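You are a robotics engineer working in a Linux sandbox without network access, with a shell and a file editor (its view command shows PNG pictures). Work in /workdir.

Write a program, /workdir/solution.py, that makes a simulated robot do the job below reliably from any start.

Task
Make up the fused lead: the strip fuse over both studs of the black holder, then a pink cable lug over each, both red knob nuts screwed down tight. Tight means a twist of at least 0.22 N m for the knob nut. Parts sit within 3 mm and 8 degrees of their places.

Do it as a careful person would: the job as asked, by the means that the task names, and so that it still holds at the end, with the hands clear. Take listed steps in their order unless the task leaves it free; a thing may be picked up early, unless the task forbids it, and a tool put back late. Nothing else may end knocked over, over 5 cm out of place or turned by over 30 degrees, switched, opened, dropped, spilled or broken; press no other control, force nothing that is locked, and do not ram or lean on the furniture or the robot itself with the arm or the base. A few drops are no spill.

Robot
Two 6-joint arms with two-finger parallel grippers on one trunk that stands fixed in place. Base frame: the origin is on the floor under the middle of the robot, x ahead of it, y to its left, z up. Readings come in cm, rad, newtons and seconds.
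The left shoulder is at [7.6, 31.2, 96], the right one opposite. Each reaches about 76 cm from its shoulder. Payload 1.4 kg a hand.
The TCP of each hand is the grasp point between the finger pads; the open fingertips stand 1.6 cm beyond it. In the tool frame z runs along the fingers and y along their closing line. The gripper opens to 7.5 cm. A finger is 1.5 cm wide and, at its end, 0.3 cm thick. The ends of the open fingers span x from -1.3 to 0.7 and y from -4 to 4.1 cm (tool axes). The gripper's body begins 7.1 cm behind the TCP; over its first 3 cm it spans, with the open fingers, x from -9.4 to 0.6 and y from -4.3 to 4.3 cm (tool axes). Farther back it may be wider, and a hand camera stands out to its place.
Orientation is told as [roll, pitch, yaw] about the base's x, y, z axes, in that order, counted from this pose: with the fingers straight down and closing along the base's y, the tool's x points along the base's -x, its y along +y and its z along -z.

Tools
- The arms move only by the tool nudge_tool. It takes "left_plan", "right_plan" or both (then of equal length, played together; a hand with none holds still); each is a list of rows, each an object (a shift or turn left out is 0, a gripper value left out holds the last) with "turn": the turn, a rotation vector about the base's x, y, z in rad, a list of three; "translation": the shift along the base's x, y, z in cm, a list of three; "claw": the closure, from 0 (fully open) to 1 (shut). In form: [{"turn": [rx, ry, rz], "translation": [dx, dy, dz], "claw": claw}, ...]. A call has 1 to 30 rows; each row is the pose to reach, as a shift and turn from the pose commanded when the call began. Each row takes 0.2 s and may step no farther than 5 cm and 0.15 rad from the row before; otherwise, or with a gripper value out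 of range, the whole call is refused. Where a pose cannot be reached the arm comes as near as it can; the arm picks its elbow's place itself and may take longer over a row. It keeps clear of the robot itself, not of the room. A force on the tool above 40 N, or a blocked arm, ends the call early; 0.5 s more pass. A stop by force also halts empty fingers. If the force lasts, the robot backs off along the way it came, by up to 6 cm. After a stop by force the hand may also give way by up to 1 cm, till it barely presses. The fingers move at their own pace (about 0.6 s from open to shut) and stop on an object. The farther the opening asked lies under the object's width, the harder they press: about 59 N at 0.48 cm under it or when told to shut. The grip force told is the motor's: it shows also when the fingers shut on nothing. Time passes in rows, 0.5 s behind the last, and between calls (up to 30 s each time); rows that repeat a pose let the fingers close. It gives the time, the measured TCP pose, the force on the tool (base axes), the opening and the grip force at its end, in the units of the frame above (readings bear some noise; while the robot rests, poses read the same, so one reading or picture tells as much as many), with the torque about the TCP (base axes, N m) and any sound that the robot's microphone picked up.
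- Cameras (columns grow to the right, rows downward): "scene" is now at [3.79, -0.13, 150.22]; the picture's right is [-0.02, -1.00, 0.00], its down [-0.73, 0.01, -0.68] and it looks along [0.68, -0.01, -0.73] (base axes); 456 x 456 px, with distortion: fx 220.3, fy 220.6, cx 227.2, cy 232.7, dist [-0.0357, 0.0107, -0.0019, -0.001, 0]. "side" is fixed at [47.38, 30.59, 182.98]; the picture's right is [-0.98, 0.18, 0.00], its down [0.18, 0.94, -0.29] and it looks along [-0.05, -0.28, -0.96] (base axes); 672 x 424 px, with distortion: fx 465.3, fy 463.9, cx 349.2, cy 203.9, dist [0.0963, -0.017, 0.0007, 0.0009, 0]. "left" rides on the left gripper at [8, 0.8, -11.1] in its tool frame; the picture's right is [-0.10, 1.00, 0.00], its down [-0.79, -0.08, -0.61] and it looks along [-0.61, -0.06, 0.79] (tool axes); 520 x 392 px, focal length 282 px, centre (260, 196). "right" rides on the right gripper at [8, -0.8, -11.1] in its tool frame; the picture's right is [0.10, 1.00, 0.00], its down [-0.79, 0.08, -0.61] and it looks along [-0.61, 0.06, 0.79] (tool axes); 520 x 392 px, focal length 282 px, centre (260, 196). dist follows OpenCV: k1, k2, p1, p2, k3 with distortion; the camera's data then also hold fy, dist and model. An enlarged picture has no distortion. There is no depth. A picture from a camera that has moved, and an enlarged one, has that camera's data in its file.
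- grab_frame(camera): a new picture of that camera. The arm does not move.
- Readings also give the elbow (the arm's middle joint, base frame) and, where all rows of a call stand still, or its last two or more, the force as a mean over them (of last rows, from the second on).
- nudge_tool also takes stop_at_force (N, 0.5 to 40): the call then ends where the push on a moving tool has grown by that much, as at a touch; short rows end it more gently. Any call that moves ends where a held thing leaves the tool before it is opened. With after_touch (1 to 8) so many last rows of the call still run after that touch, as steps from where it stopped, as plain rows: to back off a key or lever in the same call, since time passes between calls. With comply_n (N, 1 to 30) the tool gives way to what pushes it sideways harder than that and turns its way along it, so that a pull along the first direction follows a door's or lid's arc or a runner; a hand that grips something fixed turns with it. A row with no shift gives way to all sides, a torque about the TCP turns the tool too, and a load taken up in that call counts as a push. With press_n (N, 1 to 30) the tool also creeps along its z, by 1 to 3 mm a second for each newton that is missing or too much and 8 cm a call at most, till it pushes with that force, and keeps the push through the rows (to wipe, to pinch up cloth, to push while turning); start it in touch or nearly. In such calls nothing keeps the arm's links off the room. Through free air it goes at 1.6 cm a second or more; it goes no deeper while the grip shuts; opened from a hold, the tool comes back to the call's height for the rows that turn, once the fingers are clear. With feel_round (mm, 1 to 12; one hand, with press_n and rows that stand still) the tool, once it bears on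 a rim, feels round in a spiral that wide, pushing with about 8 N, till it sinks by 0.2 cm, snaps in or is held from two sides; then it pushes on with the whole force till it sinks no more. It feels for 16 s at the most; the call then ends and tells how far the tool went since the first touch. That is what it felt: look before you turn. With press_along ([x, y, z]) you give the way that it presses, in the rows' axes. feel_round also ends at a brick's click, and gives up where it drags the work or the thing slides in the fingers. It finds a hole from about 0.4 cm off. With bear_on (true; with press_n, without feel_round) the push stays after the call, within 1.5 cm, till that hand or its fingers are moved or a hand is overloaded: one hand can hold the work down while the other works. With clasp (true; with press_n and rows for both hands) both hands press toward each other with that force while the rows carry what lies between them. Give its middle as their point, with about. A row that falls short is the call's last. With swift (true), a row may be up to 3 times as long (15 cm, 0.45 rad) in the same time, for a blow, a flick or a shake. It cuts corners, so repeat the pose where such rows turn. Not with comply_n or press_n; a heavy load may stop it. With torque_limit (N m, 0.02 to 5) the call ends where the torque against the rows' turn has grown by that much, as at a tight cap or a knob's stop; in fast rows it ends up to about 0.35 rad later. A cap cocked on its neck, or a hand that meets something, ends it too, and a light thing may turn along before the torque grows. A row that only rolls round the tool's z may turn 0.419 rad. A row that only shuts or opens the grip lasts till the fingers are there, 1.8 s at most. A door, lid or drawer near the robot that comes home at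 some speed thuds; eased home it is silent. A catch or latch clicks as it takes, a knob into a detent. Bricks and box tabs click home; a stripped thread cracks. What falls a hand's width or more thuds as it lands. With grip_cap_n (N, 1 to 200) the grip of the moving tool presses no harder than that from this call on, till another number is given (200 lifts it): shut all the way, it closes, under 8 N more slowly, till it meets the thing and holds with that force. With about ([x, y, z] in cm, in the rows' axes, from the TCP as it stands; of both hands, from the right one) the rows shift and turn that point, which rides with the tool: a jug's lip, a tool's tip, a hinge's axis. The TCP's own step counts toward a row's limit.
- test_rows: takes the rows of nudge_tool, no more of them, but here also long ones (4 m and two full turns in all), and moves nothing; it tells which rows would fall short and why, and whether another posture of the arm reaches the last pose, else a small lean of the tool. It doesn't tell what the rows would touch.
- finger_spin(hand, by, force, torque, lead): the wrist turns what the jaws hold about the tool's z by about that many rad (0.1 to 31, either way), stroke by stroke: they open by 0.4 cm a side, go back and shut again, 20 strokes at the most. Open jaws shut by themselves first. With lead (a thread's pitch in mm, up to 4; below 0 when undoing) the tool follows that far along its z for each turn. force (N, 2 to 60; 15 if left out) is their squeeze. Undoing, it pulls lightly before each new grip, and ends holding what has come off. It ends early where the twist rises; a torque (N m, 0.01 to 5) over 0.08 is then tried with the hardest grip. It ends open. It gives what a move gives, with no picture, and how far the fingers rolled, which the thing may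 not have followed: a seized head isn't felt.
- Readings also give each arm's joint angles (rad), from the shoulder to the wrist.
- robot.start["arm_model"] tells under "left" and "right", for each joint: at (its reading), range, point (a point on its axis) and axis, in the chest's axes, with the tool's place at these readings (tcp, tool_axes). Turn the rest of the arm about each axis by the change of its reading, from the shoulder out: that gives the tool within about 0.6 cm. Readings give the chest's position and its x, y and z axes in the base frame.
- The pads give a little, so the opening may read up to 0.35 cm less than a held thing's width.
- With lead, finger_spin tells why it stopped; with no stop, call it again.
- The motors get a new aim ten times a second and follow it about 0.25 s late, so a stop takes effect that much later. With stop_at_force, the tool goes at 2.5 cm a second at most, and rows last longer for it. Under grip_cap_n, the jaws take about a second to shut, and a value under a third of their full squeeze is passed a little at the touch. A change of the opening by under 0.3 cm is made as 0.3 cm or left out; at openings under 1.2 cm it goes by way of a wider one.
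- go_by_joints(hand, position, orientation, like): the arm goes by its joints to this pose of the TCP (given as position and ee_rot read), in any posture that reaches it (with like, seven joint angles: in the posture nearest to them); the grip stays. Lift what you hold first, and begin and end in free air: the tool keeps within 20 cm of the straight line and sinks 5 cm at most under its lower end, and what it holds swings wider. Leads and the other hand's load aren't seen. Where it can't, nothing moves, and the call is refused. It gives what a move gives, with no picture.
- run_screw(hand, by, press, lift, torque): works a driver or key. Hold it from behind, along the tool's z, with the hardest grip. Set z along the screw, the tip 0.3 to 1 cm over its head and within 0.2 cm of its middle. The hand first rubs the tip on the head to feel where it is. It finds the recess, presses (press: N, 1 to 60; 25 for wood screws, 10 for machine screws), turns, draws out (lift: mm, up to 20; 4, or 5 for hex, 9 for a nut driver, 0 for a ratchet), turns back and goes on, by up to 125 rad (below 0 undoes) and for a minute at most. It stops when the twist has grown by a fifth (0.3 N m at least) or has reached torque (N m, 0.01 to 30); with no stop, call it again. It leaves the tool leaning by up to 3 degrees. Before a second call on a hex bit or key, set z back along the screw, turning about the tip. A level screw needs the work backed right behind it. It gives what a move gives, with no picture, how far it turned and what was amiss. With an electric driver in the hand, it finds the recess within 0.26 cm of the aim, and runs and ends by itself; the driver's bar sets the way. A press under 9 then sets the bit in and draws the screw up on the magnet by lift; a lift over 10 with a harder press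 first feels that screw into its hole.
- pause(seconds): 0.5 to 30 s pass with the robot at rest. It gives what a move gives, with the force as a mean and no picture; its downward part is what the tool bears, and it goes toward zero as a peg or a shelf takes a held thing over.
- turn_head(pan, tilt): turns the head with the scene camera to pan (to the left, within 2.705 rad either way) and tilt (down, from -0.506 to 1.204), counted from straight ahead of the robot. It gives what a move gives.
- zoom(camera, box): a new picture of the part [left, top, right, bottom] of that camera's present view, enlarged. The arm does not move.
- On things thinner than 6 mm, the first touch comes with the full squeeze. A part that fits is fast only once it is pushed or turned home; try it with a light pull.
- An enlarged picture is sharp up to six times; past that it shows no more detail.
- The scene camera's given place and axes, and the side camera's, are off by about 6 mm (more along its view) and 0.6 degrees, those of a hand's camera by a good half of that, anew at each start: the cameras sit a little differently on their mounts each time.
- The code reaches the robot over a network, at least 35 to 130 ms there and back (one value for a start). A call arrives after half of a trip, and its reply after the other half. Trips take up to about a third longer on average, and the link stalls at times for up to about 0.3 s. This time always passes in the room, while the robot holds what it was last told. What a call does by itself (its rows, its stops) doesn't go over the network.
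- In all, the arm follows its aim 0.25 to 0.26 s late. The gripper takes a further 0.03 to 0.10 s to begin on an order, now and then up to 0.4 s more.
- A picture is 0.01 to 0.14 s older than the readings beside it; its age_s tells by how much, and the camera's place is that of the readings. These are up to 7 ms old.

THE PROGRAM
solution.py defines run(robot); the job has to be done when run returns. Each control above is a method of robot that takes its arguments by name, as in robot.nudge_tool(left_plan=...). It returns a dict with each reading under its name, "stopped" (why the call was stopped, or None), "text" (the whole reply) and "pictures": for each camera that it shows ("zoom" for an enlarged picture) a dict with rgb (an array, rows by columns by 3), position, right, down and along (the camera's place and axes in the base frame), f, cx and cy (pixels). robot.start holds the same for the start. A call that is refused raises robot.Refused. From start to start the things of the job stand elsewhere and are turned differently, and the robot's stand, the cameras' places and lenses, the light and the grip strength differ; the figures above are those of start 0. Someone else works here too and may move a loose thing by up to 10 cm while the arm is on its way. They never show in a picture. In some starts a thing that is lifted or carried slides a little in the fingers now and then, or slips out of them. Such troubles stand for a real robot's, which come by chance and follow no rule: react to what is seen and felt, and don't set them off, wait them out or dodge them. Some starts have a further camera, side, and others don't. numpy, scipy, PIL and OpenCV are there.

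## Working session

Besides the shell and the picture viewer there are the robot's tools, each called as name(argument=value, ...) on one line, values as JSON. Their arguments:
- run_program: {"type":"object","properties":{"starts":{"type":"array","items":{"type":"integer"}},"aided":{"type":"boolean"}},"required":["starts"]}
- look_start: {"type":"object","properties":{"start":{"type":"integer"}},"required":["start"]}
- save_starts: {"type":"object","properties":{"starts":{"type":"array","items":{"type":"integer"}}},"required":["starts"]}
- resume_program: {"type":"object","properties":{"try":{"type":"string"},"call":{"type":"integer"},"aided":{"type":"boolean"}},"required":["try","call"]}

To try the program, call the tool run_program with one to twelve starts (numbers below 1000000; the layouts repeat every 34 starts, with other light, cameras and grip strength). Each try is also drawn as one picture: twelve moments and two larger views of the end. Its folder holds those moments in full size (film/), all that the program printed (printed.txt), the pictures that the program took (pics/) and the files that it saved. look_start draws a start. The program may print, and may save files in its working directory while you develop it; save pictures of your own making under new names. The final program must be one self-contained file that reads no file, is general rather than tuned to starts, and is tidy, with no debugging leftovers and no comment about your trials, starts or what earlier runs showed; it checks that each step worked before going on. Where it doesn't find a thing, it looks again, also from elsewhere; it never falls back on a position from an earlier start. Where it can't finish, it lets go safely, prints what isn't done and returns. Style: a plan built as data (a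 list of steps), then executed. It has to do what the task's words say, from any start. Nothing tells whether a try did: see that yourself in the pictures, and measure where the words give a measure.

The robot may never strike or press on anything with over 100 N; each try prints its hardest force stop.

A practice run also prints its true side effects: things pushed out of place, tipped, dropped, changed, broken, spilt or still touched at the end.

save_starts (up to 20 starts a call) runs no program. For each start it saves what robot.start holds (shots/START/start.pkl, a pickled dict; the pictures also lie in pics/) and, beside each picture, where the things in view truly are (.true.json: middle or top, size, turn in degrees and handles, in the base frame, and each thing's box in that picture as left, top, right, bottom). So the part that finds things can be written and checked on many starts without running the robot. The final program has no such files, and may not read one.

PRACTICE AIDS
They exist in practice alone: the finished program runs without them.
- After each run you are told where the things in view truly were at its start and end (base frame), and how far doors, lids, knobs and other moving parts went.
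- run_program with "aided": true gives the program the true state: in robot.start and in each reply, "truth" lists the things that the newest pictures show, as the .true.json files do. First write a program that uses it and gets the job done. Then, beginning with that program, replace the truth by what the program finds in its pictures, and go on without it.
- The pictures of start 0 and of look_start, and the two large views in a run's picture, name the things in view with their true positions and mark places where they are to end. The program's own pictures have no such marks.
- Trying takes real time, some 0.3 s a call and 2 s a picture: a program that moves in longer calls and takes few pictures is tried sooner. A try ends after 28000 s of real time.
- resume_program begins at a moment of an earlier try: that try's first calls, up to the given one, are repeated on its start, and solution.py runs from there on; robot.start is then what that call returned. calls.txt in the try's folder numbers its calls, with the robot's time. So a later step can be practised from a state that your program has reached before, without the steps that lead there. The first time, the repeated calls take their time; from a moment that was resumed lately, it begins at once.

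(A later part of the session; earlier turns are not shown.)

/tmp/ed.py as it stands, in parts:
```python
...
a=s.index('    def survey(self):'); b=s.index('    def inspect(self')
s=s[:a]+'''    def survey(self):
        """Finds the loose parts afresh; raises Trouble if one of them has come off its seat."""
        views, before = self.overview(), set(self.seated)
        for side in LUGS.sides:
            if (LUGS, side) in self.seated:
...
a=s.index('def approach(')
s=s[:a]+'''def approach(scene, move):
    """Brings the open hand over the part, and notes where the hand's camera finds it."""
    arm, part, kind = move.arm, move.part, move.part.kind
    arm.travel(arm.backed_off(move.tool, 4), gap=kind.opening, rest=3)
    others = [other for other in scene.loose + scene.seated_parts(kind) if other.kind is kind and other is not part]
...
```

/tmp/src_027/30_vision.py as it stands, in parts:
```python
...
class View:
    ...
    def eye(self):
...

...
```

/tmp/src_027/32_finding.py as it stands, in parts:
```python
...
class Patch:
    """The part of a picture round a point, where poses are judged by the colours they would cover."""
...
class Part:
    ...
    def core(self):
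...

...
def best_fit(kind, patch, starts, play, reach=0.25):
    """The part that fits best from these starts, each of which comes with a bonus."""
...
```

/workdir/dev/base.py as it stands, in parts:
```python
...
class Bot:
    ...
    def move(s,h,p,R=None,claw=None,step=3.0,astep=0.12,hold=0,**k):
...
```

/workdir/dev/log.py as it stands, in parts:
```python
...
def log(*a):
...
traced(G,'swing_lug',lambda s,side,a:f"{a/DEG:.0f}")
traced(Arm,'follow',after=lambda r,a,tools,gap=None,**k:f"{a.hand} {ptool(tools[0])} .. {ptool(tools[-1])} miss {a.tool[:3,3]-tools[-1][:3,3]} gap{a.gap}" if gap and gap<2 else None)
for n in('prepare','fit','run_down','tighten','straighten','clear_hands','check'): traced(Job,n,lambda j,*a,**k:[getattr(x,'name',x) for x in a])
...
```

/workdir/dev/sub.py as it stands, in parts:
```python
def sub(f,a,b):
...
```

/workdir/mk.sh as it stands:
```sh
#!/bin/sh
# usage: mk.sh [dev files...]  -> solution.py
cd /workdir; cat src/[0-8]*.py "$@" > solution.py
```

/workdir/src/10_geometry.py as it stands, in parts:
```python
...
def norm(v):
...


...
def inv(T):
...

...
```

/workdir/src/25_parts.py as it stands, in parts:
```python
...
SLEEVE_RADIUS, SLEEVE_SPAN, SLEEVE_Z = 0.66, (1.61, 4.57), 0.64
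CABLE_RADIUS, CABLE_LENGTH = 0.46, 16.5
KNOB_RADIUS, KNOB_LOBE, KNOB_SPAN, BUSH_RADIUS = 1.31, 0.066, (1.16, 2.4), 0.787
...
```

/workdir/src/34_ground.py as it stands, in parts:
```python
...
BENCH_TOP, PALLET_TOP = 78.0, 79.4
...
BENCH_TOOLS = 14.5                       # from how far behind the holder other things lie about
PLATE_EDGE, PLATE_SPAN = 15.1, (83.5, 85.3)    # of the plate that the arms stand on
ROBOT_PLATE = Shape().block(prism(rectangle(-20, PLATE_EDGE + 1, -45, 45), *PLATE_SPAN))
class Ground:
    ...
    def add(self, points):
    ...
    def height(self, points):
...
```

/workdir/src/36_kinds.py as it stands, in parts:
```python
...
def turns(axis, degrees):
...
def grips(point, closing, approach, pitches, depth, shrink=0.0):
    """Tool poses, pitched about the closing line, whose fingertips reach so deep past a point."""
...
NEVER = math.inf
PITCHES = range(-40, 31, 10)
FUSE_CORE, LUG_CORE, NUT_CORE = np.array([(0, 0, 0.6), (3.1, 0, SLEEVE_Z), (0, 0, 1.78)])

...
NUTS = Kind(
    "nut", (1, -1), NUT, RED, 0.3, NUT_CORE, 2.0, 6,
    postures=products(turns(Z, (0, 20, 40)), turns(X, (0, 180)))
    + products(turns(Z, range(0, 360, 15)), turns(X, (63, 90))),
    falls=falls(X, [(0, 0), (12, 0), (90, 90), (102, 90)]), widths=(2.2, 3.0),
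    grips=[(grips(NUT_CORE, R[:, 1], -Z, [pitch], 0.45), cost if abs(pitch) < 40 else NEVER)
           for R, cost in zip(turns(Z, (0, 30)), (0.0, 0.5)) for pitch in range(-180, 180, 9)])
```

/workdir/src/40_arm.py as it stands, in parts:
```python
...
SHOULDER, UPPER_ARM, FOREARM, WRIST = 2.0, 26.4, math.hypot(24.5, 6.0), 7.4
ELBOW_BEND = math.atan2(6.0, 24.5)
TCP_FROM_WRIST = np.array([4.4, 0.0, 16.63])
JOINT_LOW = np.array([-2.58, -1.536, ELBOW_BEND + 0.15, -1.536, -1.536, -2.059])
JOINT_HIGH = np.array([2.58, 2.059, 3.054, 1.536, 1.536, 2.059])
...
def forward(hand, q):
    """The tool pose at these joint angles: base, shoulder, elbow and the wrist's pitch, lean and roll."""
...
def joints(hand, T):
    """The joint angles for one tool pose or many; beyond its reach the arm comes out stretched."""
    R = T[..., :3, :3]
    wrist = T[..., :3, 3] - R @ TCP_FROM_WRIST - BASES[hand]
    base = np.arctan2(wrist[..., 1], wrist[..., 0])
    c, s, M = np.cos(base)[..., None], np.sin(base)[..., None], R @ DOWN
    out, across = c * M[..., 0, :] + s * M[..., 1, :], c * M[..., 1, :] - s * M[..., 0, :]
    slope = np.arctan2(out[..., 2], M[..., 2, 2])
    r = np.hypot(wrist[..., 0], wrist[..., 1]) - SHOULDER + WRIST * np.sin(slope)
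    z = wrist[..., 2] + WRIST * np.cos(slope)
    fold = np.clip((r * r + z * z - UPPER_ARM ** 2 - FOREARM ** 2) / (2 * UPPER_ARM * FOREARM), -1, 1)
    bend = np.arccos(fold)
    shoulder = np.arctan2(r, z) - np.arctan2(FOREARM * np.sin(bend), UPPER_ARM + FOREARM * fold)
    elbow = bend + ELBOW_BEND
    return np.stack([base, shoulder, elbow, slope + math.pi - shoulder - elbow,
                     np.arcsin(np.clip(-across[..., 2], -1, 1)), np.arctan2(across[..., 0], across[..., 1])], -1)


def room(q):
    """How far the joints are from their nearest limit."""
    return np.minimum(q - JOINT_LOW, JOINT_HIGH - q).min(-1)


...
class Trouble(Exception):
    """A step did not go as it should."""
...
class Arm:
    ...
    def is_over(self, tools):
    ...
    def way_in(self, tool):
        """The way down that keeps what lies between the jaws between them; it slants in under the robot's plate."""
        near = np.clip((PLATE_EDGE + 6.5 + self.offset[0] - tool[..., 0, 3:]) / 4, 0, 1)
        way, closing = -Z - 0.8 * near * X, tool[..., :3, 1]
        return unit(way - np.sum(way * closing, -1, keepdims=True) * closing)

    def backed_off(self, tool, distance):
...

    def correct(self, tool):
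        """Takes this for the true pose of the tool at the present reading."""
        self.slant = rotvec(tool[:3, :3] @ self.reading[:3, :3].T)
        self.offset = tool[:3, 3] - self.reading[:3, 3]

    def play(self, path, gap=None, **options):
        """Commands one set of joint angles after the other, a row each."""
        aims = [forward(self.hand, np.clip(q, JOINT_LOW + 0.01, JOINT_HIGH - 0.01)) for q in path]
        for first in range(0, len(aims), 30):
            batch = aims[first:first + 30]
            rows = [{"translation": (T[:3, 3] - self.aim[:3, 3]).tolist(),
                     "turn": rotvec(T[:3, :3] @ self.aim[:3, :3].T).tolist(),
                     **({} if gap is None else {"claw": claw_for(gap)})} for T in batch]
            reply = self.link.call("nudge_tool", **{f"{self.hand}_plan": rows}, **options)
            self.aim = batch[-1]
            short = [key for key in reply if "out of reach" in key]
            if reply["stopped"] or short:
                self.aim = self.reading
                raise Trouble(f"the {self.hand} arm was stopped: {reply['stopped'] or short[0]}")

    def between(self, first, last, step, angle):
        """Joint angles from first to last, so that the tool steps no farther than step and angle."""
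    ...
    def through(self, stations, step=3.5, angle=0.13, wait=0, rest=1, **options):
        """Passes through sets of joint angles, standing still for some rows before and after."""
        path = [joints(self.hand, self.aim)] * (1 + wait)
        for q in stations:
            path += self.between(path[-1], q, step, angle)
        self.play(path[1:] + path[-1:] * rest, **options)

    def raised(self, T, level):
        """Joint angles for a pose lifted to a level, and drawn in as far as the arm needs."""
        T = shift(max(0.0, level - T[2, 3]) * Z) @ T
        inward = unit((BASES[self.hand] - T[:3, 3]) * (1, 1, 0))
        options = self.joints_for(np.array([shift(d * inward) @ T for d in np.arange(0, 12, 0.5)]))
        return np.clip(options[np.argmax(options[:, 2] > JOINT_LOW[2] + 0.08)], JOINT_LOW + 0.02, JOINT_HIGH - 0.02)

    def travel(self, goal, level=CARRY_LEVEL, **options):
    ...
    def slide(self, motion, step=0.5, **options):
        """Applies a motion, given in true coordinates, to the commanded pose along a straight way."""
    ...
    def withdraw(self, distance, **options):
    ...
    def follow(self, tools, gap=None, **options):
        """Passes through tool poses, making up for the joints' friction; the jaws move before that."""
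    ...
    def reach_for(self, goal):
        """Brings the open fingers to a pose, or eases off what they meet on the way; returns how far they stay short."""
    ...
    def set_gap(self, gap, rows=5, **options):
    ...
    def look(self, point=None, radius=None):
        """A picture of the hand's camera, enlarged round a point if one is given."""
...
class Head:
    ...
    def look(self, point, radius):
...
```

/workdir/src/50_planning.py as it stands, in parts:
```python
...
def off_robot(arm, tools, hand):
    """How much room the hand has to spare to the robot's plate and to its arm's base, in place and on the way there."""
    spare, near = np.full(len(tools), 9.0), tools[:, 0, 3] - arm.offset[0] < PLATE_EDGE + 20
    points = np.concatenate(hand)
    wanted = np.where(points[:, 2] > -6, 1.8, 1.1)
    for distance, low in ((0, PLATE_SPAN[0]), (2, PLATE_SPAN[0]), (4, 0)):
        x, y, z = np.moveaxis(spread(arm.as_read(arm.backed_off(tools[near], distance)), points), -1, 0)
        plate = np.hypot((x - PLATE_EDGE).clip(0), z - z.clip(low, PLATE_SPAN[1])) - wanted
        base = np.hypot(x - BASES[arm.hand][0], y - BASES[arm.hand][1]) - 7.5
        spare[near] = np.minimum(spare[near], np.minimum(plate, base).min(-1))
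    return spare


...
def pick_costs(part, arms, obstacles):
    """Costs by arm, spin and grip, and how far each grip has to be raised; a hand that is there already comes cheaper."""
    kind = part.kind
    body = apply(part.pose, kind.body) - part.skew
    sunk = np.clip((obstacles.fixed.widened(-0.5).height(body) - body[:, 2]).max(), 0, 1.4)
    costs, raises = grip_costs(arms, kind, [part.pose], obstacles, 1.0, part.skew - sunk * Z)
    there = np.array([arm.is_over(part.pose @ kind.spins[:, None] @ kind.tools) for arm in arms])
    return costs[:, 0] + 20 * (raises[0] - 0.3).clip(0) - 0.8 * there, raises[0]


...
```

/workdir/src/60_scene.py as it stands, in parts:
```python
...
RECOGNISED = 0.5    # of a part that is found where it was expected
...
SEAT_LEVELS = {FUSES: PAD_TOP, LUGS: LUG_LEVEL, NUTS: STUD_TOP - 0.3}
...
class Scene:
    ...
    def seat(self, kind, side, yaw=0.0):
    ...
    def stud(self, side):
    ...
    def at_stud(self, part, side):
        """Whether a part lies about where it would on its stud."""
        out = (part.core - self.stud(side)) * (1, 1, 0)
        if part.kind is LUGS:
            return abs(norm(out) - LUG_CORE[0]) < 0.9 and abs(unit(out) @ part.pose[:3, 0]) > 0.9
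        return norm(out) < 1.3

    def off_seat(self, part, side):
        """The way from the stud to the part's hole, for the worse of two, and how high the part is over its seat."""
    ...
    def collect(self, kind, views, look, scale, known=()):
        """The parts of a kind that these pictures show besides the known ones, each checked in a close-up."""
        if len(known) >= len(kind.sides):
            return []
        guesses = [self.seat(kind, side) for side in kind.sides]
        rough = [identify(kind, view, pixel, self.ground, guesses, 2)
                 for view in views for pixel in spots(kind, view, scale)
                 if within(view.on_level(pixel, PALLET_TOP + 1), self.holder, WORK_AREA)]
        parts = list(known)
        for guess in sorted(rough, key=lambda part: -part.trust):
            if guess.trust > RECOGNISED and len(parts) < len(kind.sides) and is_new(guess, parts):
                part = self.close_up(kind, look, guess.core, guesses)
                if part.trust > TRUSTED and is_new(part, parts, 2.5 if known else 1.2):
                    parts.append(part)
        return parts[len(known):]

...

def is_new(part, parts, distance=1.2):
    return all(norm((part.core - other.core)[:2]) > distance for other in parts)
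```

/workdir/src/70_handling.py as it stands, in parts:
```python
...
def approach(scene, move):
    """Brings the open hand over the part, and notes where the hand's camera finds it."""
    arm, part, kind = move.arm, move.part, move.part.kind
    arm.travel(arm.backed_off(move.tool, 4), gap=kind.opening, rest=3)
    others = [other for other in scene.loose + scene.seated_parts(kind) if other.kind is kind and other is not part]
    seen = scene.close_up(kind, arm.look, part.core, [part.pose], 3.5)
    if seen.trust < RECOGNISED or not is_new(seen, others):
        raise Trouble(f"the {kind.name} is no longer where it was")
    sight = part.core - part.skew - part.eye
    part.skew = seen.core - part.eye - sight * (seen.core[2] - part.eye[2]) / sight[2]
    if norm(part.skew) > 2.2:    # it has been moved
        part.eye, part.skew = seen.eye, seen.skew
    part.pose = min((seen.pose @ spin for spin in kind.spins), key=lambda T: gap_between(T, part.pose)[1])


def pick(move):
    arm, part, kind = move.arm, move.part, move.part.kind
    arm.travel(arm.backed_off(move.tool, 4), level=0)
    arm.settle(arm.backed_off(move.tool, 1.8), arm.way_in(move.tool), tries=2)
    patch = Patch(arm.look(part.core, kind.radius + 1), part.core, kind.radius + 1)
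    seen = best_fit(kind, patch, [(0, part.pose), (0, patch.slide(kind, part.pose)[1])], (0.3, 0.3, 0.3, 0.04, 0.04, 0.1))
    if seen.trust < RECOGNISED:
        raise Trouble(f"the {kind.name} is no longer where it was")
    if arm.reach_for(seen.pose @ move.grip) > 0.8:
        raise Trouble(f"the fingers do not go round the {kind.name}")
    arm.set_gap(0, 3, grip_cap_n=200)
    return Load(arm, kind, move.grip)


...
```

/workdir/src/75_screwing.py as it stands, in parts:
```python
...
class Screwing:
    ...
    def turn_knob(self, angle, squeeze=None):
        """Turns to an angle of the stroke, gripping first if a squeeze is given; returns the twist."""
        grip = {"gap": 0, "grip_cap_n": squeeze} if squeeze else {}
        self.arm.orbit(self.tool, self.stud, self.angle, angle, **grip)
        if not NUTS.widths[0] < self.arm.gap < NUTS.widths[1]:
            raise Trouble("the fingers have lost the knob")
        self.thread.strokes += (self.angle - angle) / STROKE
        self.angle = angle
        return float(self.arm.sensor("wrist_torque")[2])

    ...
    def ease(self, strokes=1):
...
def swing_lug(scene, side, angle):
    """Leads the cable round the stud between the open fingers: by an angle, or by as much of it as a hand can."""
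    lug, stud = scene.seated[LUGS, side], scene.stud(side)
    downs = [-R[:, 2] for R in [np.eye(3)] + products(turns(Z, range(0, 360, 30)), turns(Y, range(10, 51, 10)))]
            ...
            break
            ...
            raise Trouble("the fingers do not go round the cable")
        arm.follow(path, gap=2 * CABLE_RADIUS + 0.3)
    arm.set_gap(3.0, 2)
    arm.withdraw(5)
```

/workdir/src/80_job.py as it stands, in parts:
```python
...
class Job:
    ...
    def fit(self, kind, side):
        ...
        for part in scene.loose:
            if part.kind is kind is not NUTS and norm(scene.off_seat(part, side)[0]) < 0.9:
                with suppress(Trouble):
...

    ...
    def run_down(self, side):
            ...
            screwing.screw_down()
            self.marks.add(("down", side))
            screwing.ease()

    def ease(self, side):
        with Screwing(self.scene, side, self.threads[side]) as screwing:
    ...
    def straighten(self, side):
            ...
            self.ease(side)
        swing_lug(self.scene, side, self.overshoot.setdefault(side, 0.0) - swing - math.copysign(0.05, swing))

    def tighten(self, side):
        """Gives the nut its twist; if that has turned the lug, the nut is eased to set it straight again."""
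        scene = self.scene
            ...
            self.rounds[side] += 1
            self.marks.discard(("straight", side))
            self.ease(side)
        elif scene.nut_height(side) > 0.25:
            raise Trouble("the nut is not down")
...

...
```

```bash
cd /workdir && awk '$1>=95 && $1<=175' runs/029_start1083/log.txt | grep -v "settle ->" | cut -c1-180 | head -70
```

```text
  95    150   best_fit -> d026 fuse [ 37.86 -30.65  83.84] y-1 t5 tr0.81 ERR[-0.53  1.12  0.49] true y-90 t3
  95    150   measure -> gap 2.21 slip [-0.01  0.03  0.01] [0.62 0.21 0.14]
  95    150   put_on 
  97    159     line_up 
 102    166       find_holder -> d027 m0.58 shown69 d[0.22 0.14 0.04] [ 0.61  0.98 -0.61]
 102    166       best_fit -> d028 fuse [ 37.01 -12.92  84.98] y-180 t1 tr0.69 ERR[-0.01 -0.01  0.13] true y91 t1
 102    166       measure -> gap 2.2 slip [-0.01  0.03  0.05] [1.23 0.26 0.05]
 105    169       find_holder -> d029 m0.56 shown70 d[-0.02  0.04  0.01] [ 0.03 -0.2  -0.04]
 105    169       best_fit -> d030 fuse [ 37.38 -12.92  83.71] y180 t0 tr0.72 ERR[ 0.07 -0.02  0.06] true y90 t1
 105    169       measure -> gap 2.2 slip [-0.01  0.03  0.05] [0.92 0.07 0.09]
 107    172     find_holder -> d031 m0.55 shown68 d[ 0.02 -0.   -0.01] [-0.17 -0.08  0.07]
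 107    172     best_fit -> d032 fuse [ 37.36 -13.04  82.32] y179 t1 tr0.73 ERR[ 0.05 -0.04  0.07] true y90 t1
 107    172     measure -> gap 2.2 slip [-0.01  0.05  0.08] [ 0.97 -0.19  0.08]
 107    172     off_seat -> [ 0.07 -0.13  0.69]
 108    173     release 
 111    178   check_seat fuse 0
 112    178     find_holder -> d033 m0.55 shown77 d[-0.1  -0.07  0.09] [ 0.74  0.43 -0.21]
 112    178     best_fit -> d034 fuse [ 37.24 -12.93  81.77] y0 t1 tr0.72 ERR[0.03 0.08 0.12] true y90 t0
 112    178     off_seat -> [-0.09 -0.03  0.18]
 112    178   truth F[37.4,-13.1,82.2]y90t0 L[29.4,-14.8,80.4]y92t57 L[33.9,-37.9,80.1]y-63t2 N[43.9,-4.8,80.6]y-112t0 N[32.9,12.4,80.6]y-88t0 H[37.5,-13.0,81.3]y-90t0
 112    178   check_seat -> ok
 112    178 CKPT
 112    178 fit ['lug', 1]
 112    178   survey 
 116    185     best_fit -> d035 fuse [ 37.21 -12.98  81.77] y-1 t3 tr0.97 ERR[-0.03  0.03  0.11] true y90 t0
 117    185     best_fit -> d036 lug [ 32.92 -36.32  79.39] y-63 t4 tr1.00 ERR[ 0.05 -0.13 -0.21] true y-63 t2
 118    185     best_fit -> d037 lug [ 28.8  -16.47  79.96] y95 t55 tr0.91 ERR[-0.06  0.04 -0.01] true y92 t57
 119    185     best_fit -> d038 nut [32.7  12.61 79.53] y32 t1 tr0.91 ERR[-0.03  0.1   0.13] true y-88 t0
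 120    185     best_fit -> d039 nut [43.69 -4.72 79.5 ] y8 t2 tr0.92 ERR[-0.06  0.    0.1 ] true y-112 t0
 120    185   truth F[37.4,-13.1,82.2]y90t0 L[29.4,-14.8,80.4]y92t57 L[33.9,-37.9,80.1]y-63t2 N[43.9,-4.8,80.6]y-112t0 N[32.9,12.4,80.6]y-88t0
 120    185   survey -> loose ['lug', 'lug', 'nut', 'nut'] seated [('fuse', 0)]
 120    185   next_move -> lug right from [ 34.31 -38.99  81.06] lean6 side-0 x-63cam FIT [40.16 -9.37 83.68] lean10 side0 x10cam c2.3
 120    185   approach lug right from [ 34.31 -38.99  81.06] lean6 side-0 x-63cam FIT [40.16 -9.37 83.68] lean10 side0 x10cam c2.3
 122    194     best_fit -> d040 lug [ 32.6  -34.95  79.38] y-62 t3 tr1.00 ERR[-0.29  1.24 -0.16] true y-63 t2
 122    194   approach -> skew [-0.3   1.33  0.  ]
 122    194   go_to_part -> lug right from [ 33.93 -37.6   81.14] lean8 side2 x-63cam FIT [40.16 -9.37 83.68] lean10 side0 x10cam c1.5
 122    194   pick 
 128    202     best_fit -> d041 lug [ 32.43 -35.23  79.37] y-63 t3 tr0.86 ERR[-0.46  0.96 -0.16] true y-63 t2
 130    206     reach_for -> short 0.02
 131    207   pick -> gap 1.16 f 52.8
 133    209   best_fit -> d042 lug [ 31.35 -34.84  82.83] y-63 t4 tr0.85 ERR[-0.53  0.95 -0.06] true y-63 t4
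 133    209   measure -> gap 1.16 slip [0.1  0.01 0.04] [ 0.01 -0.31 -0.01]
 133    209   put_on 
 134    214     line_up 
 139    220       find_holder -> d043 m0.62 shown75 d[-0.02 -0.34  0.01] [-0.87 -0.88  0.67]
 139    220       best_fit -> d044 lug [37.41 -9.54 84.96] y9 t2 tr0.87 ERR[ 0.17  0.03 -0.23] true y10 t1
 139    220       measure -> gap 1.16 slip [0.1  0.02 0.04] [ 0.65 -0.13  0.09]
 146    231       find_holder -> d045 m0.65 shown73 d[ 0.01 -0.06 -0.01] [-0.24  0.04 -0.02]
 146    231       best_fit -> d046 lug [37.35 -9.75 83.81] y10 t1 tr0.84 ERR[ 0.19  0.05 -0.24] true y10 t1
 146    231       measure -> gap 1.16 slip [0.08 0.01 0.05] [ 0.64 -0.08 -0.04]
 151    238       find_holder -> d047 m0.65 shown72 d[-0.02  0.01  0.01] [-0.02  0.07 -0.07]
 151    238       best_fit -> d048 lug [37.29 -9.8  83.74] y10 t0 tr0.83 ERR[ 0.14  0.01 -0.23] true y10 t1
 151    238       measure -> gap 1.16 slip [0.07 0.01 0.07] [ 0.72  0.16 -0.01]
 153    241     find_holder -> d049 m0.64 shown79 d[-0.    0.03  0.01] [ 0.03 -0.04  0.01]
 153    241     best_fit -> d050 lug [37.38 -9.79 82.46] y10 t1 tr0.81 ERR[ 0.14  0.02 -0.14] true y10 t1
 153    241     measure -> gap 1.16 slip [0.09 0.01 0.06] [ 0.51  1.25 -0.09]
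 153    241     off_seat -> [0.06 0.06 0.68]
 154    242     release 
 157    247   check_seat lug 1
 158    247     find_holder -> d051 m0.63 shown93 d[-0.02  0.05  0.08] [ 0.31 -0.13 -0.05]
 158    247     best_fit -> d052 lug [37.39 -9.8  81.87] y10 t8 tr0.84 ERR[ 0.2   0.02 -0.14] true y10 t6
 158    247     off_seat -> [0.06 0.05 0.09]
 158    247   truth F[37.4,-13.1,82.2]y90t0 L[29.4,-14.8,80.4]y92t57 L[39.2,-9.6,82.4]y10t6 N[43.9,-4.8,80.6]y-112t0 N[32.9,12.4,80.6]y-88t0 H[37.5,-13.0,81.3]y-90t0
 158    247   check_seat -> ok
 158    247 CKPT
 158    247 fit ['lug', -1]
 158    247   survey 
 162    253     best_fit -> d053 nut [37.32 -9.93 81.82] y14 t0 tr0.16 ERR[-6.39 -5.22  2.42] true y-112 t0
 163    253     best_fit -> d054 lug [ 28.78 -16.44  80.34] y98 t70 tr0.85 ERR[-0.08  0.1   0.21] true y92 t57
 164    253     best_fit -> d055 lug [ 38.57 -10.25  79.47] y11 t1 tr0.88 ERR[ 1.3  -0.38 -2.29] true y10 t6
```

```bash
cd /workdir && cp -r src /tmp/src_029
python3 - <<'E'
import sys; sys.path.insert(0,'dev')
from sub import sub
# 1. parts at their studs, judged along the line of sight
sub('src/60_scene.py','''        """Whether a part lies about where it would on its stud."""
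        out = (part.core - self.stud(side)) * (1, 1, 0)
''','''        """Whether a part shows about where it would on its stud; one picture tells little of its height."""
        level = PALLET_TOP + SEAT_LEVELS[part.kind] + part.kind.core[2]
        out = (along_sight(part.eye, part.core, level) - self.stud(side)) * (1, 1, 0)
''')
sub('src/60_scene.py','''        guesses = [self.seat(kind, side) for side in kind.sides]
''','''        guesses = [self.seated[kind, side].pose if (kind, side) in self.seated else self.seat(kind, side)
                   for side in kind.sides]
''')
sub('src/60_scene.py','''def is_new(''','''def along_sight(eye, point, level):
    """Where the line of sight to a point crosses a level."""
    return eye + (point - eye) * (level - eye[..., 2:]) / (point - eye)[..., 2:]


def is_new(''')
sub('src/70_handling.py','''    sight = part.core - part.skew - part.eye
    part.skew = seen.core - part.eye - sight * (seen.core[2] - part.eye[2]) / sight[2]
''','''    part.skew = seen.core - along_sight(part.eye, part.core - part.skew, seen.core[2])
''')
sub('src/80_job.py','''norm(scene.off_seat(part, side)[0]) < 0.9:''','''scene.at_stud(part, side):''')
# 3. reach limit
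sub('src/40_arm.py','''    fold = np.clip((r * r + z * z - UPPER_ARM ** 2 - FOREARM ** 2) / (2 * UPPER_ARM * FOREARM), -1, 1)
''','''    fold = np.clip((r * r + z * z - UPPER_ARM ** 2 - FOREARM ** 2) / (2 * UPPER_ARM * FOREARM), -1, math.cos(LEAST_BEND))
''')
sub('src/40_arm.py','''ELBOW_BEND = math.atan2(6.0, 24.5)
''','''ELBOW_BEND, LEAST_BEND = math.atan2(6.0, 24.5), 0.15
''')
sub('src/40_arm.py','ELBOW_BEND + 0.15, -1.536','ELBOW_BEND + LEAST_BEND, -1.536')
sub('src/40_arm.py','''    """How far the joints are from their nearest limit."""
    return np.minimum(q - JOINT_LOW, JOINT_HIGH - q).min(-1)
''','''    """How far the joints are from their nearest limit; a cm of reach that is left counts as a tenth of a radian."""
    reach = (UPPER_ARM + FOREARM) * (1 - np.cos((q[..., 2] - ELBOW_BEND) / 2))
    return np.minimum(np.minimum(q - JOINT_LOW, JOINT_HIGH - q).min(-1), (reach - 0.4) / 10)


def limited(q):
    return np.clip(q, JOINT_LOW + 0.01, JOINT_HIGH - 0.01)
''')
sub('src/40_arm.py','''forward(self.hand, np.clip(q, JOINT_LOW + 0.01, JOINT_HIGH - 0.01)) for q in path]''','''forward(self.hand, limited(q)) for q in path]''')
sub('src/40_arm.py','''        path = [joints(self.hand, self.aim)] * (1 + wait)
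        for q in stations:
            path += self.between(path[-1], q, step, angle)
''','''        path = [limited(joints(self.hand, self.aim))] * (1 + wait)
        for q in stations:
            path += self.between(path[-1], limited(q), step, angle)
''')
sub('src/40_arm.py','''        return np.clip(options[np.argmax(options[:, 2] > JOINT_LOW[2] + 0.08)], JOINT_LOW + 0.02, JOINT_HIGH - 0.02)
''','''        return limited(options[np.argmax(options[:, 2] > JOINT_LOW[2] + 0.08)])
''')
E
W=200 dev/ev.sh 029_start103 0 9999 'TROUBLE|STOP|REFUSED|choose_grip|go_to_part|follow' | head -30; cat dev/t5.py
```

```text
29 fuse right from [44.8 -26.5 82.3] lean1 side1 x90body FIT [42.6 -7.9 83.4] lean0 side0 x90cam c0.1
71 lug left from [41.1 15.1 80.9] lean1 side1 x70cam FIT [45.0 -2.9 83.6] lean0 side0 x40body c-0.3
93 REFUSED nudge_tool was refused: row 1 steps farther than a row can; nothing moved
93 TROUBLE in settle : nudge_tool was refused: row 1 steps farther than a row can; nothing moved
115 lug right from [40.5 13.9 80.8] lean21 side-3 x67cam FIT [44.7 -3.1 83.6] lean20 side-0 x40cam c0.1
212 lug left from [45.6 5.7 80.8] lean11 side11 x-128cam FIT [40.1 -12.7 83.6] lean12 side12 x-140cam c0.1
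229 REFUSED nudge_tool was refused: row 1 steps farther than a row can; nothing moved
229 TROUBLE in settle : nudge_tool was refused: row 1 steps farther than a row can; nothing moved
252 lug left from [45.6 6.8 80.8] lean22 side10 x-128cam FIT [40.4 -12.4 83.7] lean23 side12 x-144cam c0.5
285 REFUSED nudge_tool was refused: row 1 steps farther than a row can; nothing moved
285 TROUBLE in settle : nudge_tool was refused: row 1 steps farther than a row can; nothing moved
310 lug left from [45.0 6.3 80.2] lean11 side1 x-120body FIT [39.4 -11.5 83.6] lean10 side0 x-170body c2.1
367 nut right from [21.7 -8.9 80.4] lean22 side22 x5cam REST [34.6 -15.9 81.8] lean0 side0 x90cam c6.9
397 nut right from [34.3 -16.2 81.2] lean50 side8 x82cam REST [34.5 -16.5 82.2] lean35 side6 x-85body c4.8
425 nut right from [34.8 -16.8 82.3] lean9 side0 x30cam FIT [42.6 -5.0 85.9] lean9 side-0 x60cam c-0.5
471 nut left from [52.8 19.7 79.6] lean24 side11 x-6cam REST [34.6 -15.5 81.7] lean18 side-0 x-90cam c10.3
501 nut right from [34.1 -15.2 81.5] lean29 side10 x-84body REST [34.7 -4.8 82.0] lean51 side-0 x90cam c6.7
531 nut right from [34.3 -4.9 82.3] lean10 side-1 x63cam FIT [42.5 -11.1 85.9] lean9 side0 x60cam c-0.5
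569 choose_grip -> right [42.6 -5.0 85.2] lean8 side0 x75cam
687 follow -> right [48.6 -7.3 83.2 ] lean20 side20 x-21cam .. [42.2 1.3 83.2 ] lean20 side-11 x96cam miss [0.0 -0.2 -0.1] gap1.26
700 follow -> left [41.8 1.6 83.2] lean10 side-1 x-82cam .. [43.7 1.6 83.2] lean10 side2 x-100cam miss [-0.4 0.3 -0.2] gap1.23
711 choose_grip -> right [42.6 -11.0 85.2] lean4 side0 x30cam
812 STOP nudge_tool stopped in row 7 (right hand): the held thing left the tool; the commanded pose is now the measured one []
812 TROUBLE in follow : the right arm was stopped: stopped in row 7 (right hand): the held thing left the tool; the commanded pose is now the measured one
825 follow -> right [37.6 -6.8 83.2] lean0 side-0 x-40body .. [43. -17.4 83.2] lean0 side0 x93body miss [-3.2 4.8 1.5] gap1.44
829 TROUBLE in swing : the nut is not on its stud
839 TROUBLE in survey : a part has left its seat
851 lug right from [30.9 -11.2 81.5] lean24 side24 x118body REST [33.8 12.0 81.6] lean46 side-46 x90cam c6.6
855 TROUBLE in pick : the lug is no longer where it was
868 TROUBLE in survey : a part has left its seat
import sys; sys.path.insert(0,'/workdir/dev')
from vlib import *
names={'strip fuse':FUSES,'crimped ring lug':LUGS,'knob nut':NUTS}
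class Rb: start=pickle.load(open('/workdir/shots/0/start.pkl','rb'))
def desc(m):
    if not m: return 'NONE'
    def d(T): q=m.arm.joints_for(T); return f"lean{angle_between(T[:3,2],-Z)/DEG:.0f}/side{math.asin(T[2,1])/DEG:.0f}/{'cam' if T[2,0]<0 else 'body'}/room{room(q):.2f}"
    return f"{m.arm.hand} {d(m.part.pose@m.grip)} -> {'FIT y%.0f'%(heading(m.goal[:3,0])/DEG) if m.fits else apply(m.goal,m.part.kind.core)[:2].round()} tilt{tilt_of(m.goal)/DEG:.0f} {d(m.goal@m.grip)} c{m.cost:.1f}"
def swing(a,b): return unit(np.cross(a, b)) * angle_between(a, b)
if __name__=='__main__':
  for d in sorted(glob.glob('/workdir/runs/020_start*'),key=lambda s:int(s.split('start')[1])):
    D=pickle.load(open(d+'/survey.pkl','rb')); s=d.split('start')[1]
    if len(sys.argv)>1 and s not in sys.argv[1:]: continue
    job=Job(Rb); sc=job.scene; halves=[mkview(p) for p in D['halves']]
    t,p=[z for z in D['zooms'] if z[0]['name']=='strip fuse holder'][0]
    H=fit_shape(HOLDER,holder_guesses(halves)[0],[mkview(p)],.6,(1,1,.01,.001,.001,.1)).pose; sc.holder=H; sc.ground=fixture(H)
    for a in sc.arms: a.offset=np.r_[H[:2,3]-t['centre'][:2],0]
    dark=from_above(halves,DARK,80)
    for t,p in D['zooms']:
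        if t['name'] in names:
            part=sc.close_up(names[t['name']],lambda *a:mkview(p),np.array(t['centre']))
            if part.trust<.6: part=Part(NUTS,pose(rot(-math.pi/2*Z)@rot(math.pi/2*X),np.array(t['centre'])+(1.2,0,0)+sc.arms[0].offset),1,np.zeros(3))
            if part.kind is LUGS: part.cable=trace_cable(part.pose,dark,sc.ground)
            sc.loose.append(part)
    print('==',s,H[:2,3].round())
    for args in [p.arguments for p in PLAN[1:6]]:
        for i in range(6):
            t0=time.time(); m,_=job.next_move(*args); p=m.part
            if not m.fits or m.cost>2 or p.kind is LUGS: print(' ',args[0].name,args[1],'|',p.kind.name,p.core[:2].round(),f"t{tilt_of(p.pose)/DEG:.0f}",desc(m),f"{time.time()-t0:.1f}s")
            p.pose=m.goal
            if tilt_of(m.goal)<.8: p.pose=shift(-(m.goal[2,3]-79.4)*Z*(not m.fits))@turn(swing(m.goal[:3,2],Z),m.goal[:3,3])@m.goal
            if p.kind is LUGS: p.cable=apply(p.pose,np.arange(5,22)[:,None]*X+.5*Z); p.cable[:,2]=np.maximum(79.9,p.cable[:,2]-np.arange(17)*.25)
            if m.fits: sc.loose=[q for q in sc.loose if q is not p]; sc.seated[args]=p; break
    for side in (1,-1):
        s=Screwing(sc,side,Thread()); print('  screw',side,s.arm.hand,f"lean{angle_between(s.tool[:3,2],-Z)/DEG:.0f}")
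```

```bash
cd /workdir && grep -h "follow ->" runs/02[79]*/log.txt | sed -E 's/.*miss//' | head -50 | tr '\n' ';'; python3 - <<'E'
import sys; sys.path.insert(0,'dev')
from sub import sub
# 2. fork
sub('src/75_screwing.py','''    """Leads the cable round the stud between the open fingers: by an angle, or by as much of it as a hand can."""
''','''    """Leads the cable round the stud between the open fingers, as far toward an angle as a hand can.

    Returns False if the lug holds the hand back.
    """
''')
sub('src/75_screwing.py','''        arm.follow(path, gap=2 * CABLE_RADIUS + 0.3)
    arm.set_gap(3.0, 2)
    arm.withdraw(5)
''','''        arm.set_gap(2 * CABLE_RADIUS + 0.3, 2)
        for leg in np.stack([path[:-1], path[1:]], 1):
            arm.follow(leg)
            yields = norm((arm.tool - leg[-1])[:2, 3]) < 1.3
            if not yields:
                arm.slide(arm.tool @ inv(arm.aimed))
                break
    arm.set_gap(3.0, 2)
    arm.withdraw(5)
    return yields
''')
sub('src/80_job.py','''            self.marks.add(("down", side))
            screwing.ease()
''','''            screwing.ease()
        self.marks.add(("down", side))
''')
sub('src/80_job.py','''        swing_lug(self.scene, side, self.overshoot.setdefault(side, 0.0) - swing - math.copysign(0.05, swing))
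''','''        if not swing_lug(self.scene, side, self.overshoot.setdefault(side, 0.0) - swing - math.copysign(0.05, swing)):
            del self.overshoot[side]
            self.ease(side)
''')
sub('src/80_job.py','''            self.marks.discard(("straight", side))
            self.ease(side)
''','''            self.marks -= {("down", side), ("straight", side)}
''')
sub('src/80_job.py','the nut is eased to set it straight again','the lug is to be set straight again')
# 4. the plate
sub('src/34_ground.py','PLATE_SPAN = 15.1, (83.5, 85.3)','PLATE_SPAN = 15.1, (80.0, 85.3)')
sub('src/50_planning.py','''    for distance, low in ((0, PLATE_SPAN[0]), (2, PLATE_SPAN[0]), (4, 0)):
''','''    for distance in (0, 1, 4):
''')
sub('src/50_planning.py','z - z.clip(low, PLATE_SPAN[1]))','z - z.clip(*PLATE_SPAN))')
sub('src/40_arm.py','''between them; it slants in under the robot's plate."""''','''between them; it slants in toward the robot's plate."""''')
sub('src/40_arm.py','''    def correct(self, tool):''','''    def sees(self, tools, point):
        """Whether, from these poses, the hand's camera sees a point past the robot's plate."""
        crossing = along_sight((tools @ self.mount)[..., :3, 3], point, PLATE_SPAN[1])
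        return crossing[..., 0] > PLATE_EDGE + 1.2 + self.offset[0]

    def correct(self, tool):''')
sub('src/60_scene.py','''def along_sight(eye, point, level):
    """Where the line of sight to a point crosses a level."""
    return eye + (point - eye) * (level - eye[..., 2:]) / (point - eye)[..., 2:]


''','')
open('src/10_geometry.py','r+').read()
sub('src/50_planning.py','''    there = np.array([arm.is_over(part.pose @ kind.spins[:, None] @ kind.tools) for arm in arms])
    return costs[:, 0] + 20 * (raises[0] - 0.3).clip(0) - 0.8 * there, raises[0]
''','''    tools = part.pose @ kind.spins[:, None] @ kind.tools
    extras = [3.0 * ~arm.sees(arm.backed_off(tools, 4), part.core) - 0.8 * arm.is_over(tools) for arm in arms]
    return costs[:, 0] + 20 * (raises[0] - 0.3).clip(0) + extras, raises[0]
''')
sub('src/70_handling.py','''    patch = Patch(arm.look(part.core, kind.radius + 1), part.core, kind.radius + 1)
    seen = best_fit(kind, patch, [(0, part.pose), (0, patch.slide(kind, part.pose)[1])], (0.3, 0.3, 0.3, 0.04, 0.04, 0.1))
    if seen.trust < RECOGNISED:
        raise Trouble(f"the {kind.name} is no longer where it was")
    if arm.reach_for(seen.pose @ move.grip) > 0.8:
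''','''    if arm.sees(arm.tool, part.core):
        patch = Patch(arm.look(part.core, kind.radius + 1), part.core, kind.radius + 1)
        starts = [(0, part.pose), (0, patch.slide(kind, part.pose)[1])]
        part = best_fit(kind, patch, starts, (0.3, 0.3, 0.3, 0.04, 0.04, 0.1))
        if part.trust < RECOGNISED:
            raise Trouble(f"the {kind.name} is no longer where it was")
    if arm.reach_for(part.pose @ move.grip) > 0.8:
''')
sub('src/36_kinds.py','''widths=(2.2, 3.0),
''','''widths=(1.4, 3.0),
''')
sub('src/36_kinds.py','''for pitch in range(-180, 180, 9)])
''','''for pitch in range(-180, 180, 9)]
    + [(grips(BUSH_CORE, R[:, 1], -Z, range(90, 127, 9), 0.4), NEVER) for R in turns(Z, (0, 30))])
''')
sub('src/36_kinds.py','''FUSE_CORE, LUG_CORE, NUT_CORE = np.array([(0, 0, 0.6), (3.1, 0, SLEEVE_Z), (0, 0, 1.78)])''','''FUSE_CORE, LUG_CORE, NUT_CORE, BUSH_CORE = np.array([(0, 0, 0.6), (3.1, 0, SLEEVE_Z), (0, 0, 1.78), (0, 0, 0.5)])''')
sub('src/75_screwing.py','if not NUTS.widths[0] < self.arm.gap < NUTS.widths[1]:','if abs(self.arm.gap - 2 * KNOB_RADIUS) > 0.4:')
E
tail -22 src/10_geometry.py
```

```text
 [ 0.5  -0.16  0.13] gap1.26; [-0.59 -0.07 -0.23] gap1.26; [-0.6  -0.17 -0.19] gap1.26; [-0.11 -0.01 -0.26] gap1.23; [-0.37  0.05 -0.3 ] gap1.18; [-0.68 -0.   -0.16] gap1.2; [-0.15  0.11 -0.3 ] gap1.27; [-0.4   0.31 -0.33] gap1.24; [-2.4   1.15 -0.31] gap1.27; [-2.77  1.26 -0.32] gap1.3; [-2.76  1.23 -0.4 ] gap1.27; [-2.78  1.32 -0.28] gap1.3; [-2.8   1.16 -0.36] gap1.24; [-2.76  1.33 -0.3 ] gap1.3; [-2.74  1.16 -0.29] gap1.24; [-2.8   1.39 -0.28] gap1.27; [-2.79  1.39 -0.22] gap1.21; [-2.75  1.22 -0.32] gap1.27; [-2.66  1.12 -0.32] gap1.3; [-2.74  1.24 -0.25] gap1.24; [-2.76  1.26 -0.31] gap1.3; [-2.79  1.29 -0.24] gap1.24; [-2.75  1.27 -0.21] gap1.3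; [-2.73  1.25 -0.26] gap1.24; [-0.12  0.13 -0.34] gap1.22; [-0.24  0.12 -0.1 ] gap1.22; [ 0.05 -0.2  -0.19] gap1.26; [-0.4   0.39 -0.24] gap1.23; [-3.28  4.8   1.54] gap1.44; [-0.5  -0.04 -0.17] gap1.24; [-0.5   0.14 -0.16] gap1.24; [-0.99 -0.17 -0.2 ] gap1.19; [-0.6   0.01 -0.29] gap1.19; [ 0.03  0.01 -0.49] gap1.19; [ 0.19  0.05 -0.39] gap1.19; [ 0.2   0.17 -0.39] gap1.22; [ 0.3   0.26 -0.12] gap1.23; [-0.05  0.15 -0.17] gap1.23; [-0.44  0.06 -0.31] gap1.23;    return np.asarray(points, float) @ T[:3, :3].T + T[:3, 3]


def blend(A, B, share):
    """The pose so far along the straight way from A to B."""
    w = rotvec(B[:3, :3] @ A[:3, :3].T)
    return pose(rot(w * share) @ A[:3, :3], A[:3, 3] + (B[:3, 3] - A[:3, 3]) * share)


def gap_between(A, B):
    """Distance and angle between two poses."""
    return norm(A[:3, 3] - B[:3, 3]), norm(rotvec(A[:3, :3] @ B[:3, :3].T))


def heading(v):
    return math.atan2(v[1], v[0])


def tilt_of(T):
    return angle_between(T[:3, 2], Z)
```

```bash
cd /workdir && python3 - <<'E'
import sys; sys.path.insert(0,'dev')
from sub import sub
sub('src/10_geometry.py','''def heading(v):''','''def along_sight(eye, point, level):
    """Where the line of sight to a point crosses a level."""
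    return eye + (point - eye) * (level - eye[..., 2:]) / (point - eye)[..., 2:]


def heading(v):''')
sub('src/36_kinds.py','(0, 0, 0.5)])','(0, 0, 0.35)])')
sub('src/75_screwing.py','[:2, 3]) < 1.3','[:2, 3]) < 1.6')
sub('dev/log.py',"""if gap and gap<2 else None)""","""if a.gap<2 else None)""")
sub('dev/t5.py','1,np.zeros(3))','1,np.array([4.,0,150]))')
E
./mk.sh && python3 dev/names.py; timeout 560 python3 dev/t5.py 2>&1 | cut -c1-170
```

```text
unused globals: ['BUSH_CORE', 'run']
unused methods: []
long lines: 0 of 2033
== 68 [53. -3.]
  lug 1 | lug [39. -9.] t1 left lean31/side-12/cam/room0.44 -> FIT y39 tilt0 lean32/side-12/cam/room0.34 c2.1 0.3s
  lug -1 | lug [49. 19.] t1 left lean1/side-1/cam/room0.47 -> [45. 13.] tilt0 lean0/side0/body/room0.62 c3.7 0.3s
  lug -1 | lug [45. 13.] t0 left lean16/side12/body/room0.56 -> FIT y-156 tilt0 lean16/side12/body/room0.16 c1.5 0.0s
  nut -1 | nut [61. 32.] t178 left lean53/side2/cam/room0.31 -> [39.  6.] tilt90 lean36/side0/body/room0.59 c8.8 0.4s
  nut -1 | nut [39.  6.] t90 right lean45/side0/cam/room1.02 -> [39. -6.] tilt0 lean45/side0/body/room0.46 c4.6 0.4s
  screw 1 right lean32
  screw -1 right lean24
== 69 [43. -8.]
  lug 1 | lug [40. 14.] t2 left lean12/side-12/body/room0.53 -> FIT y40 tilt0 lean12/side-12/cam/room0.50 c0.8 0.6s
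  lug -1 | lug [47.  5.] t3 left lean9/side9/body/room0.46 -> FIT y-155 tilt0 lean12/side12/body/room0.32 c0.9 0.0s
  nut 1 | nut [52. 19.] t88 left lean12/side5/cam/room0.50 -> [35. 12.] tilt90 lean9/side-0/cam/room0.57 c6.8 1.3s
  nut 1 | nut [35. 12.] t90 left lean36/side-0/body/room0.60 -> [35. -8.] tilt0 lean54/side-0/cam/room0.89 c4.0 1.2s
  nut -1 | nut [22. -8.] t90 right lean16/side16/body/room0.68 -> [ 35. -20.] tilt90 lean0/side0/body/room0.83 c6.9 0.6s
  nut -1 | nut [ 35. -20.] t90 right lean36/side-0/body/room0.66 -> [35. -8.] tilt0 lean54/side0/cam/room0.58 c4.0 0.6s
  screw 1 right lean8
  screw -1 right lean8
== 70 [54. -5.]
  lug 1 | lug [ 39. -13.] t5 right lean15/side1/body/room0.31 -> FIT y155 tilt0 lean10/side-0/body/room0.10 c1.5 0.1s
  lug -1 | lug [42. 14.] t2 left lean14/side11/body/room0.33 -> FIT y-155 tilt0 lean16/side12/body/room0.17 c1.4 0.0s
  nut -1 | nut [ 64. -14.] t89 right lean37/side25/cam/room0.43 -> [40. 19.] tilt90 lean39/side-30/cam/room0.50 c10.8 0.3s
  nut -1 | nut [40. 19.] t90 left lean45/side-0/body/room0.77 -> [40. -9.] tilt0 lean45/side-0/cam/room1.11 c4.6 0.3s
  screw 1 left lean28
  screw -1 right lean24
== 71 [53. -3.]
  lug 1 | lug [ 44. -20.] t2 right lean10/side-10/body/room0.61 -> FIT y140 tilt0 lean12/side-12/body/room0.31 c1.1 0.1s
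  lug -1 | lug [47. 15.] t1 left lean11/side11/body/room0.39 -> FIT y-155 tilt0 lean12/side12/body/room0.10 c1.9 0.0s
  nut -1 | nut [32.  3.] t89 right lean26/side2/body/room0.09 -> [39.  4.] tilt12 lean51/side-0/cam/room0.91 c5.4 0.4s
  screw 1 left lean32
  screw -1 right lean24
== 73 [42. -8.]
  lug 1 | lug [34. -5.] t4 right lean12/side3/cam/room0.79 -> FIT y40 tilt0 lean10/side0/cam/room0.44 c0.4 0.5s
  lug -1 | lug [ 23. -15.] t36 right lean3/side0/body/room0.49 -> [ 34. -20.] tilt38 lean2/side2/body/room0.78 c3.8 0.5s
  lug -1 | lug [ 33. -20.] t0 right lean0/side-0/cam/room0.86 -> FIT y-40 tilt0 lean0/side0/body/room0.50 c0.6 0.0s
  screw 1 right lean8
  screw -1 right lean4
== 74 [38. -8.]
  fuse 0 | lug [ 22. -13.] t6 right lean6/side-1/body/room0.82 -> [ 30. -20.] tilt0 lean0/side0/body/room0.78 c2.6 0.6s
  lug 1 | lug [ 30. -20.] t0 right lean0/side0/body/room0.78 -> FIT y139 tilt0 lean0/side-0/body/room0.49 c0.5 0.1s
  lug -1 | lug [44.  3.] t1 right lean11/side1/cam/room0.20 -> FIT y-41 tilt0 lean10/side0/cam/room0.72 c0.9 0.0s
  screw 1 left lean12
  screw -1 right lean4
== 78 [38. -3.]
  lug 1 | lug [29. -4.] t4 right lean4/side-1/body/room0.69 -> FIT y139 tilt0 lean0/side-0/body/room0.53 c0.6 0.1s
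  lug -1 | lug [43. 11.] t3 right lean22/side-9/cam/room0.30 -> FIT y-41 tilt0 lean23/side-12/cam/room0.37 c1.8 0.0s
  nut -1 | nut [ 17. -11.] t90 left lean18/side0/body/room0.40 -> [30. 21.] tilt90 lean18/side0/body/room0.70 c7.9 0.7s
  nut -1 | nut [30. 21.] t90 left lean45/side-0/body/room0.67 -> [ 30. -19.] tilt0 lean45/side0/cam/room1.32 c3.9 0.7s
  screw 1 left lean8
  screw -1 right lean4
== 80 [38. -8.]
  lug 1 | lug [ 34. -31.] t1 right lean9/side1/cam/room0.82 -> FIT y40 tilt0 lean10/side-0/cam/room0.70 c0.3 0.5s
  lug -1 | lug [27.  0.] t68 left lean44/side-44/cam/room0.83 -> FIT y-140 tilt0 lean24/side24/body/room0.68 c3.9 0.5s
  screw 1 right lean4
  screw -1 right lean4
== 82 [38. -3.]
  lug 1 | lug [20. -4.] t1 right lean15/side13/cam/room0.84 -> FIT y10 tilt0 lean16/side12/cam/room0.78 c3.1 0.9s
  lug -1 | lug [48. 22.] t122 left lean3/side2/cam/room0.70 -> [30.  9.] tilt110 lean10/side-10/body/room0.61 c11.5 0.5s
  lug -1 | lug [30.  9.] t110 left lean26/side-26/body/room0.41 -> [30.  9.] tilt38 lean46/side46/body/room0.74 c8.1 0.5s
  lug -1 | lug [30.  9.] t0 right lean0/side0/cam/room0.47 -> FIT y-40 tilt0 lean0/side0/cam/room0.58 c0.6 0.0s
  screw 1 right lean8
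  screw -1 right lean4
== 84 [54.  2.]
  fuse 0 | lug [37.  2.] t1 left lean1/side1/cam/room0.55 -> [46. 10.] tilt0 lean0/side-0/body/room0.54 c3.3 0.3s
  fuse 0 | fuse [ 56. -17.] t2 right lean32/side-2/cam/room1.14 -> FIT y-0 tilt0 lean30/side0/cam/room0.29 c2.5 0.0s
  lug 1 | lug [46. 10.] t0 left lean16/side-12/cam/room0.32 -> FIT y40 tilt0 lean16/side-12/cam/room0.27 c1.4 0.1s
  lug -1 | lug [49. 25.] t1 left lean15/side11/body/room0.16 -> FIT y-140 tilt0 lean16/side12/body/room0.34 c1.2 0.0s
  nut -1 | nut [33. 10.] t61 right lean30/side19/body/room0.15 -> FIT y120 tilt0 lean36/side-0/cam/room0.67 c2.0 0.0s
  screw 1 left lean24
  screw -1 right lean28
== 100 [43. -3.]
  lug 1 | lug [42. 13.] t2 left lean8/side0/cam/room0.74 -> FIT y41 tilt0 lean10/side-0/cam/room0.39 c0.4 0.1s
  lug -1 | lug [32. -7.] t4 right lean4/side4/cam/room0.70 -> FIT y-39 tilt0 lean0/side0/cam/room0.43 c0.6 0.0s
  nut 1 | nut [49. 29.] t65 left lean38/side-2/body/room0.51 -> FIT y81 tilt0 lean27/side0/cam/room0.95 c2.3 0.7s
  nut -1 | nut [40. 32.] t178 left lean53/side1/cam/room0.18 -> [35. 13.] tilt90 lean36/side0/body/room0.63 c8.3 0.6s
  nut -1 | nut [35. 13.] t90 left lean36/side0/body/room0.63 -> [ 35. -11.] tilt0 lean54/side-0/cam/room0.69 c4.0 0.6s
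  screw 1 right lean12
  screw -1 right lean0
== 101 [37. -3.]
  lug 1 | lug [30. 22.] t2 left lean2/side-2/body/room0.86 -> FIT y40 tilt0 lean0/side-0/cam/room0.48 c0.3 0.5s
  lug -1 | lug [47. -9.] t135 left lean18/side15/cam/room0.17 -> [29. 13.] tilt110 lean14/side-10/cam/room0.62 c11.2 0.5s
  lug -1 | lug [29. 13.] t110 left lean28/side-26/body/room0.39 -> [29.  5.] tilt38 lean47/side46/body/room0.42 c7.6 0.5s
  lug -1 | lug [29.  5.] t0 right lean0/side0/cam/room0.59 -> FIT y-40 tilt0 lean0/side0/cam/room0.57 c0.6 0.0s
  screw 1 right lean8
  screw -1 right lean4
```

```bash
cd /workdir && ./mk.sh dev/log.py
```

```text
(no output)
```

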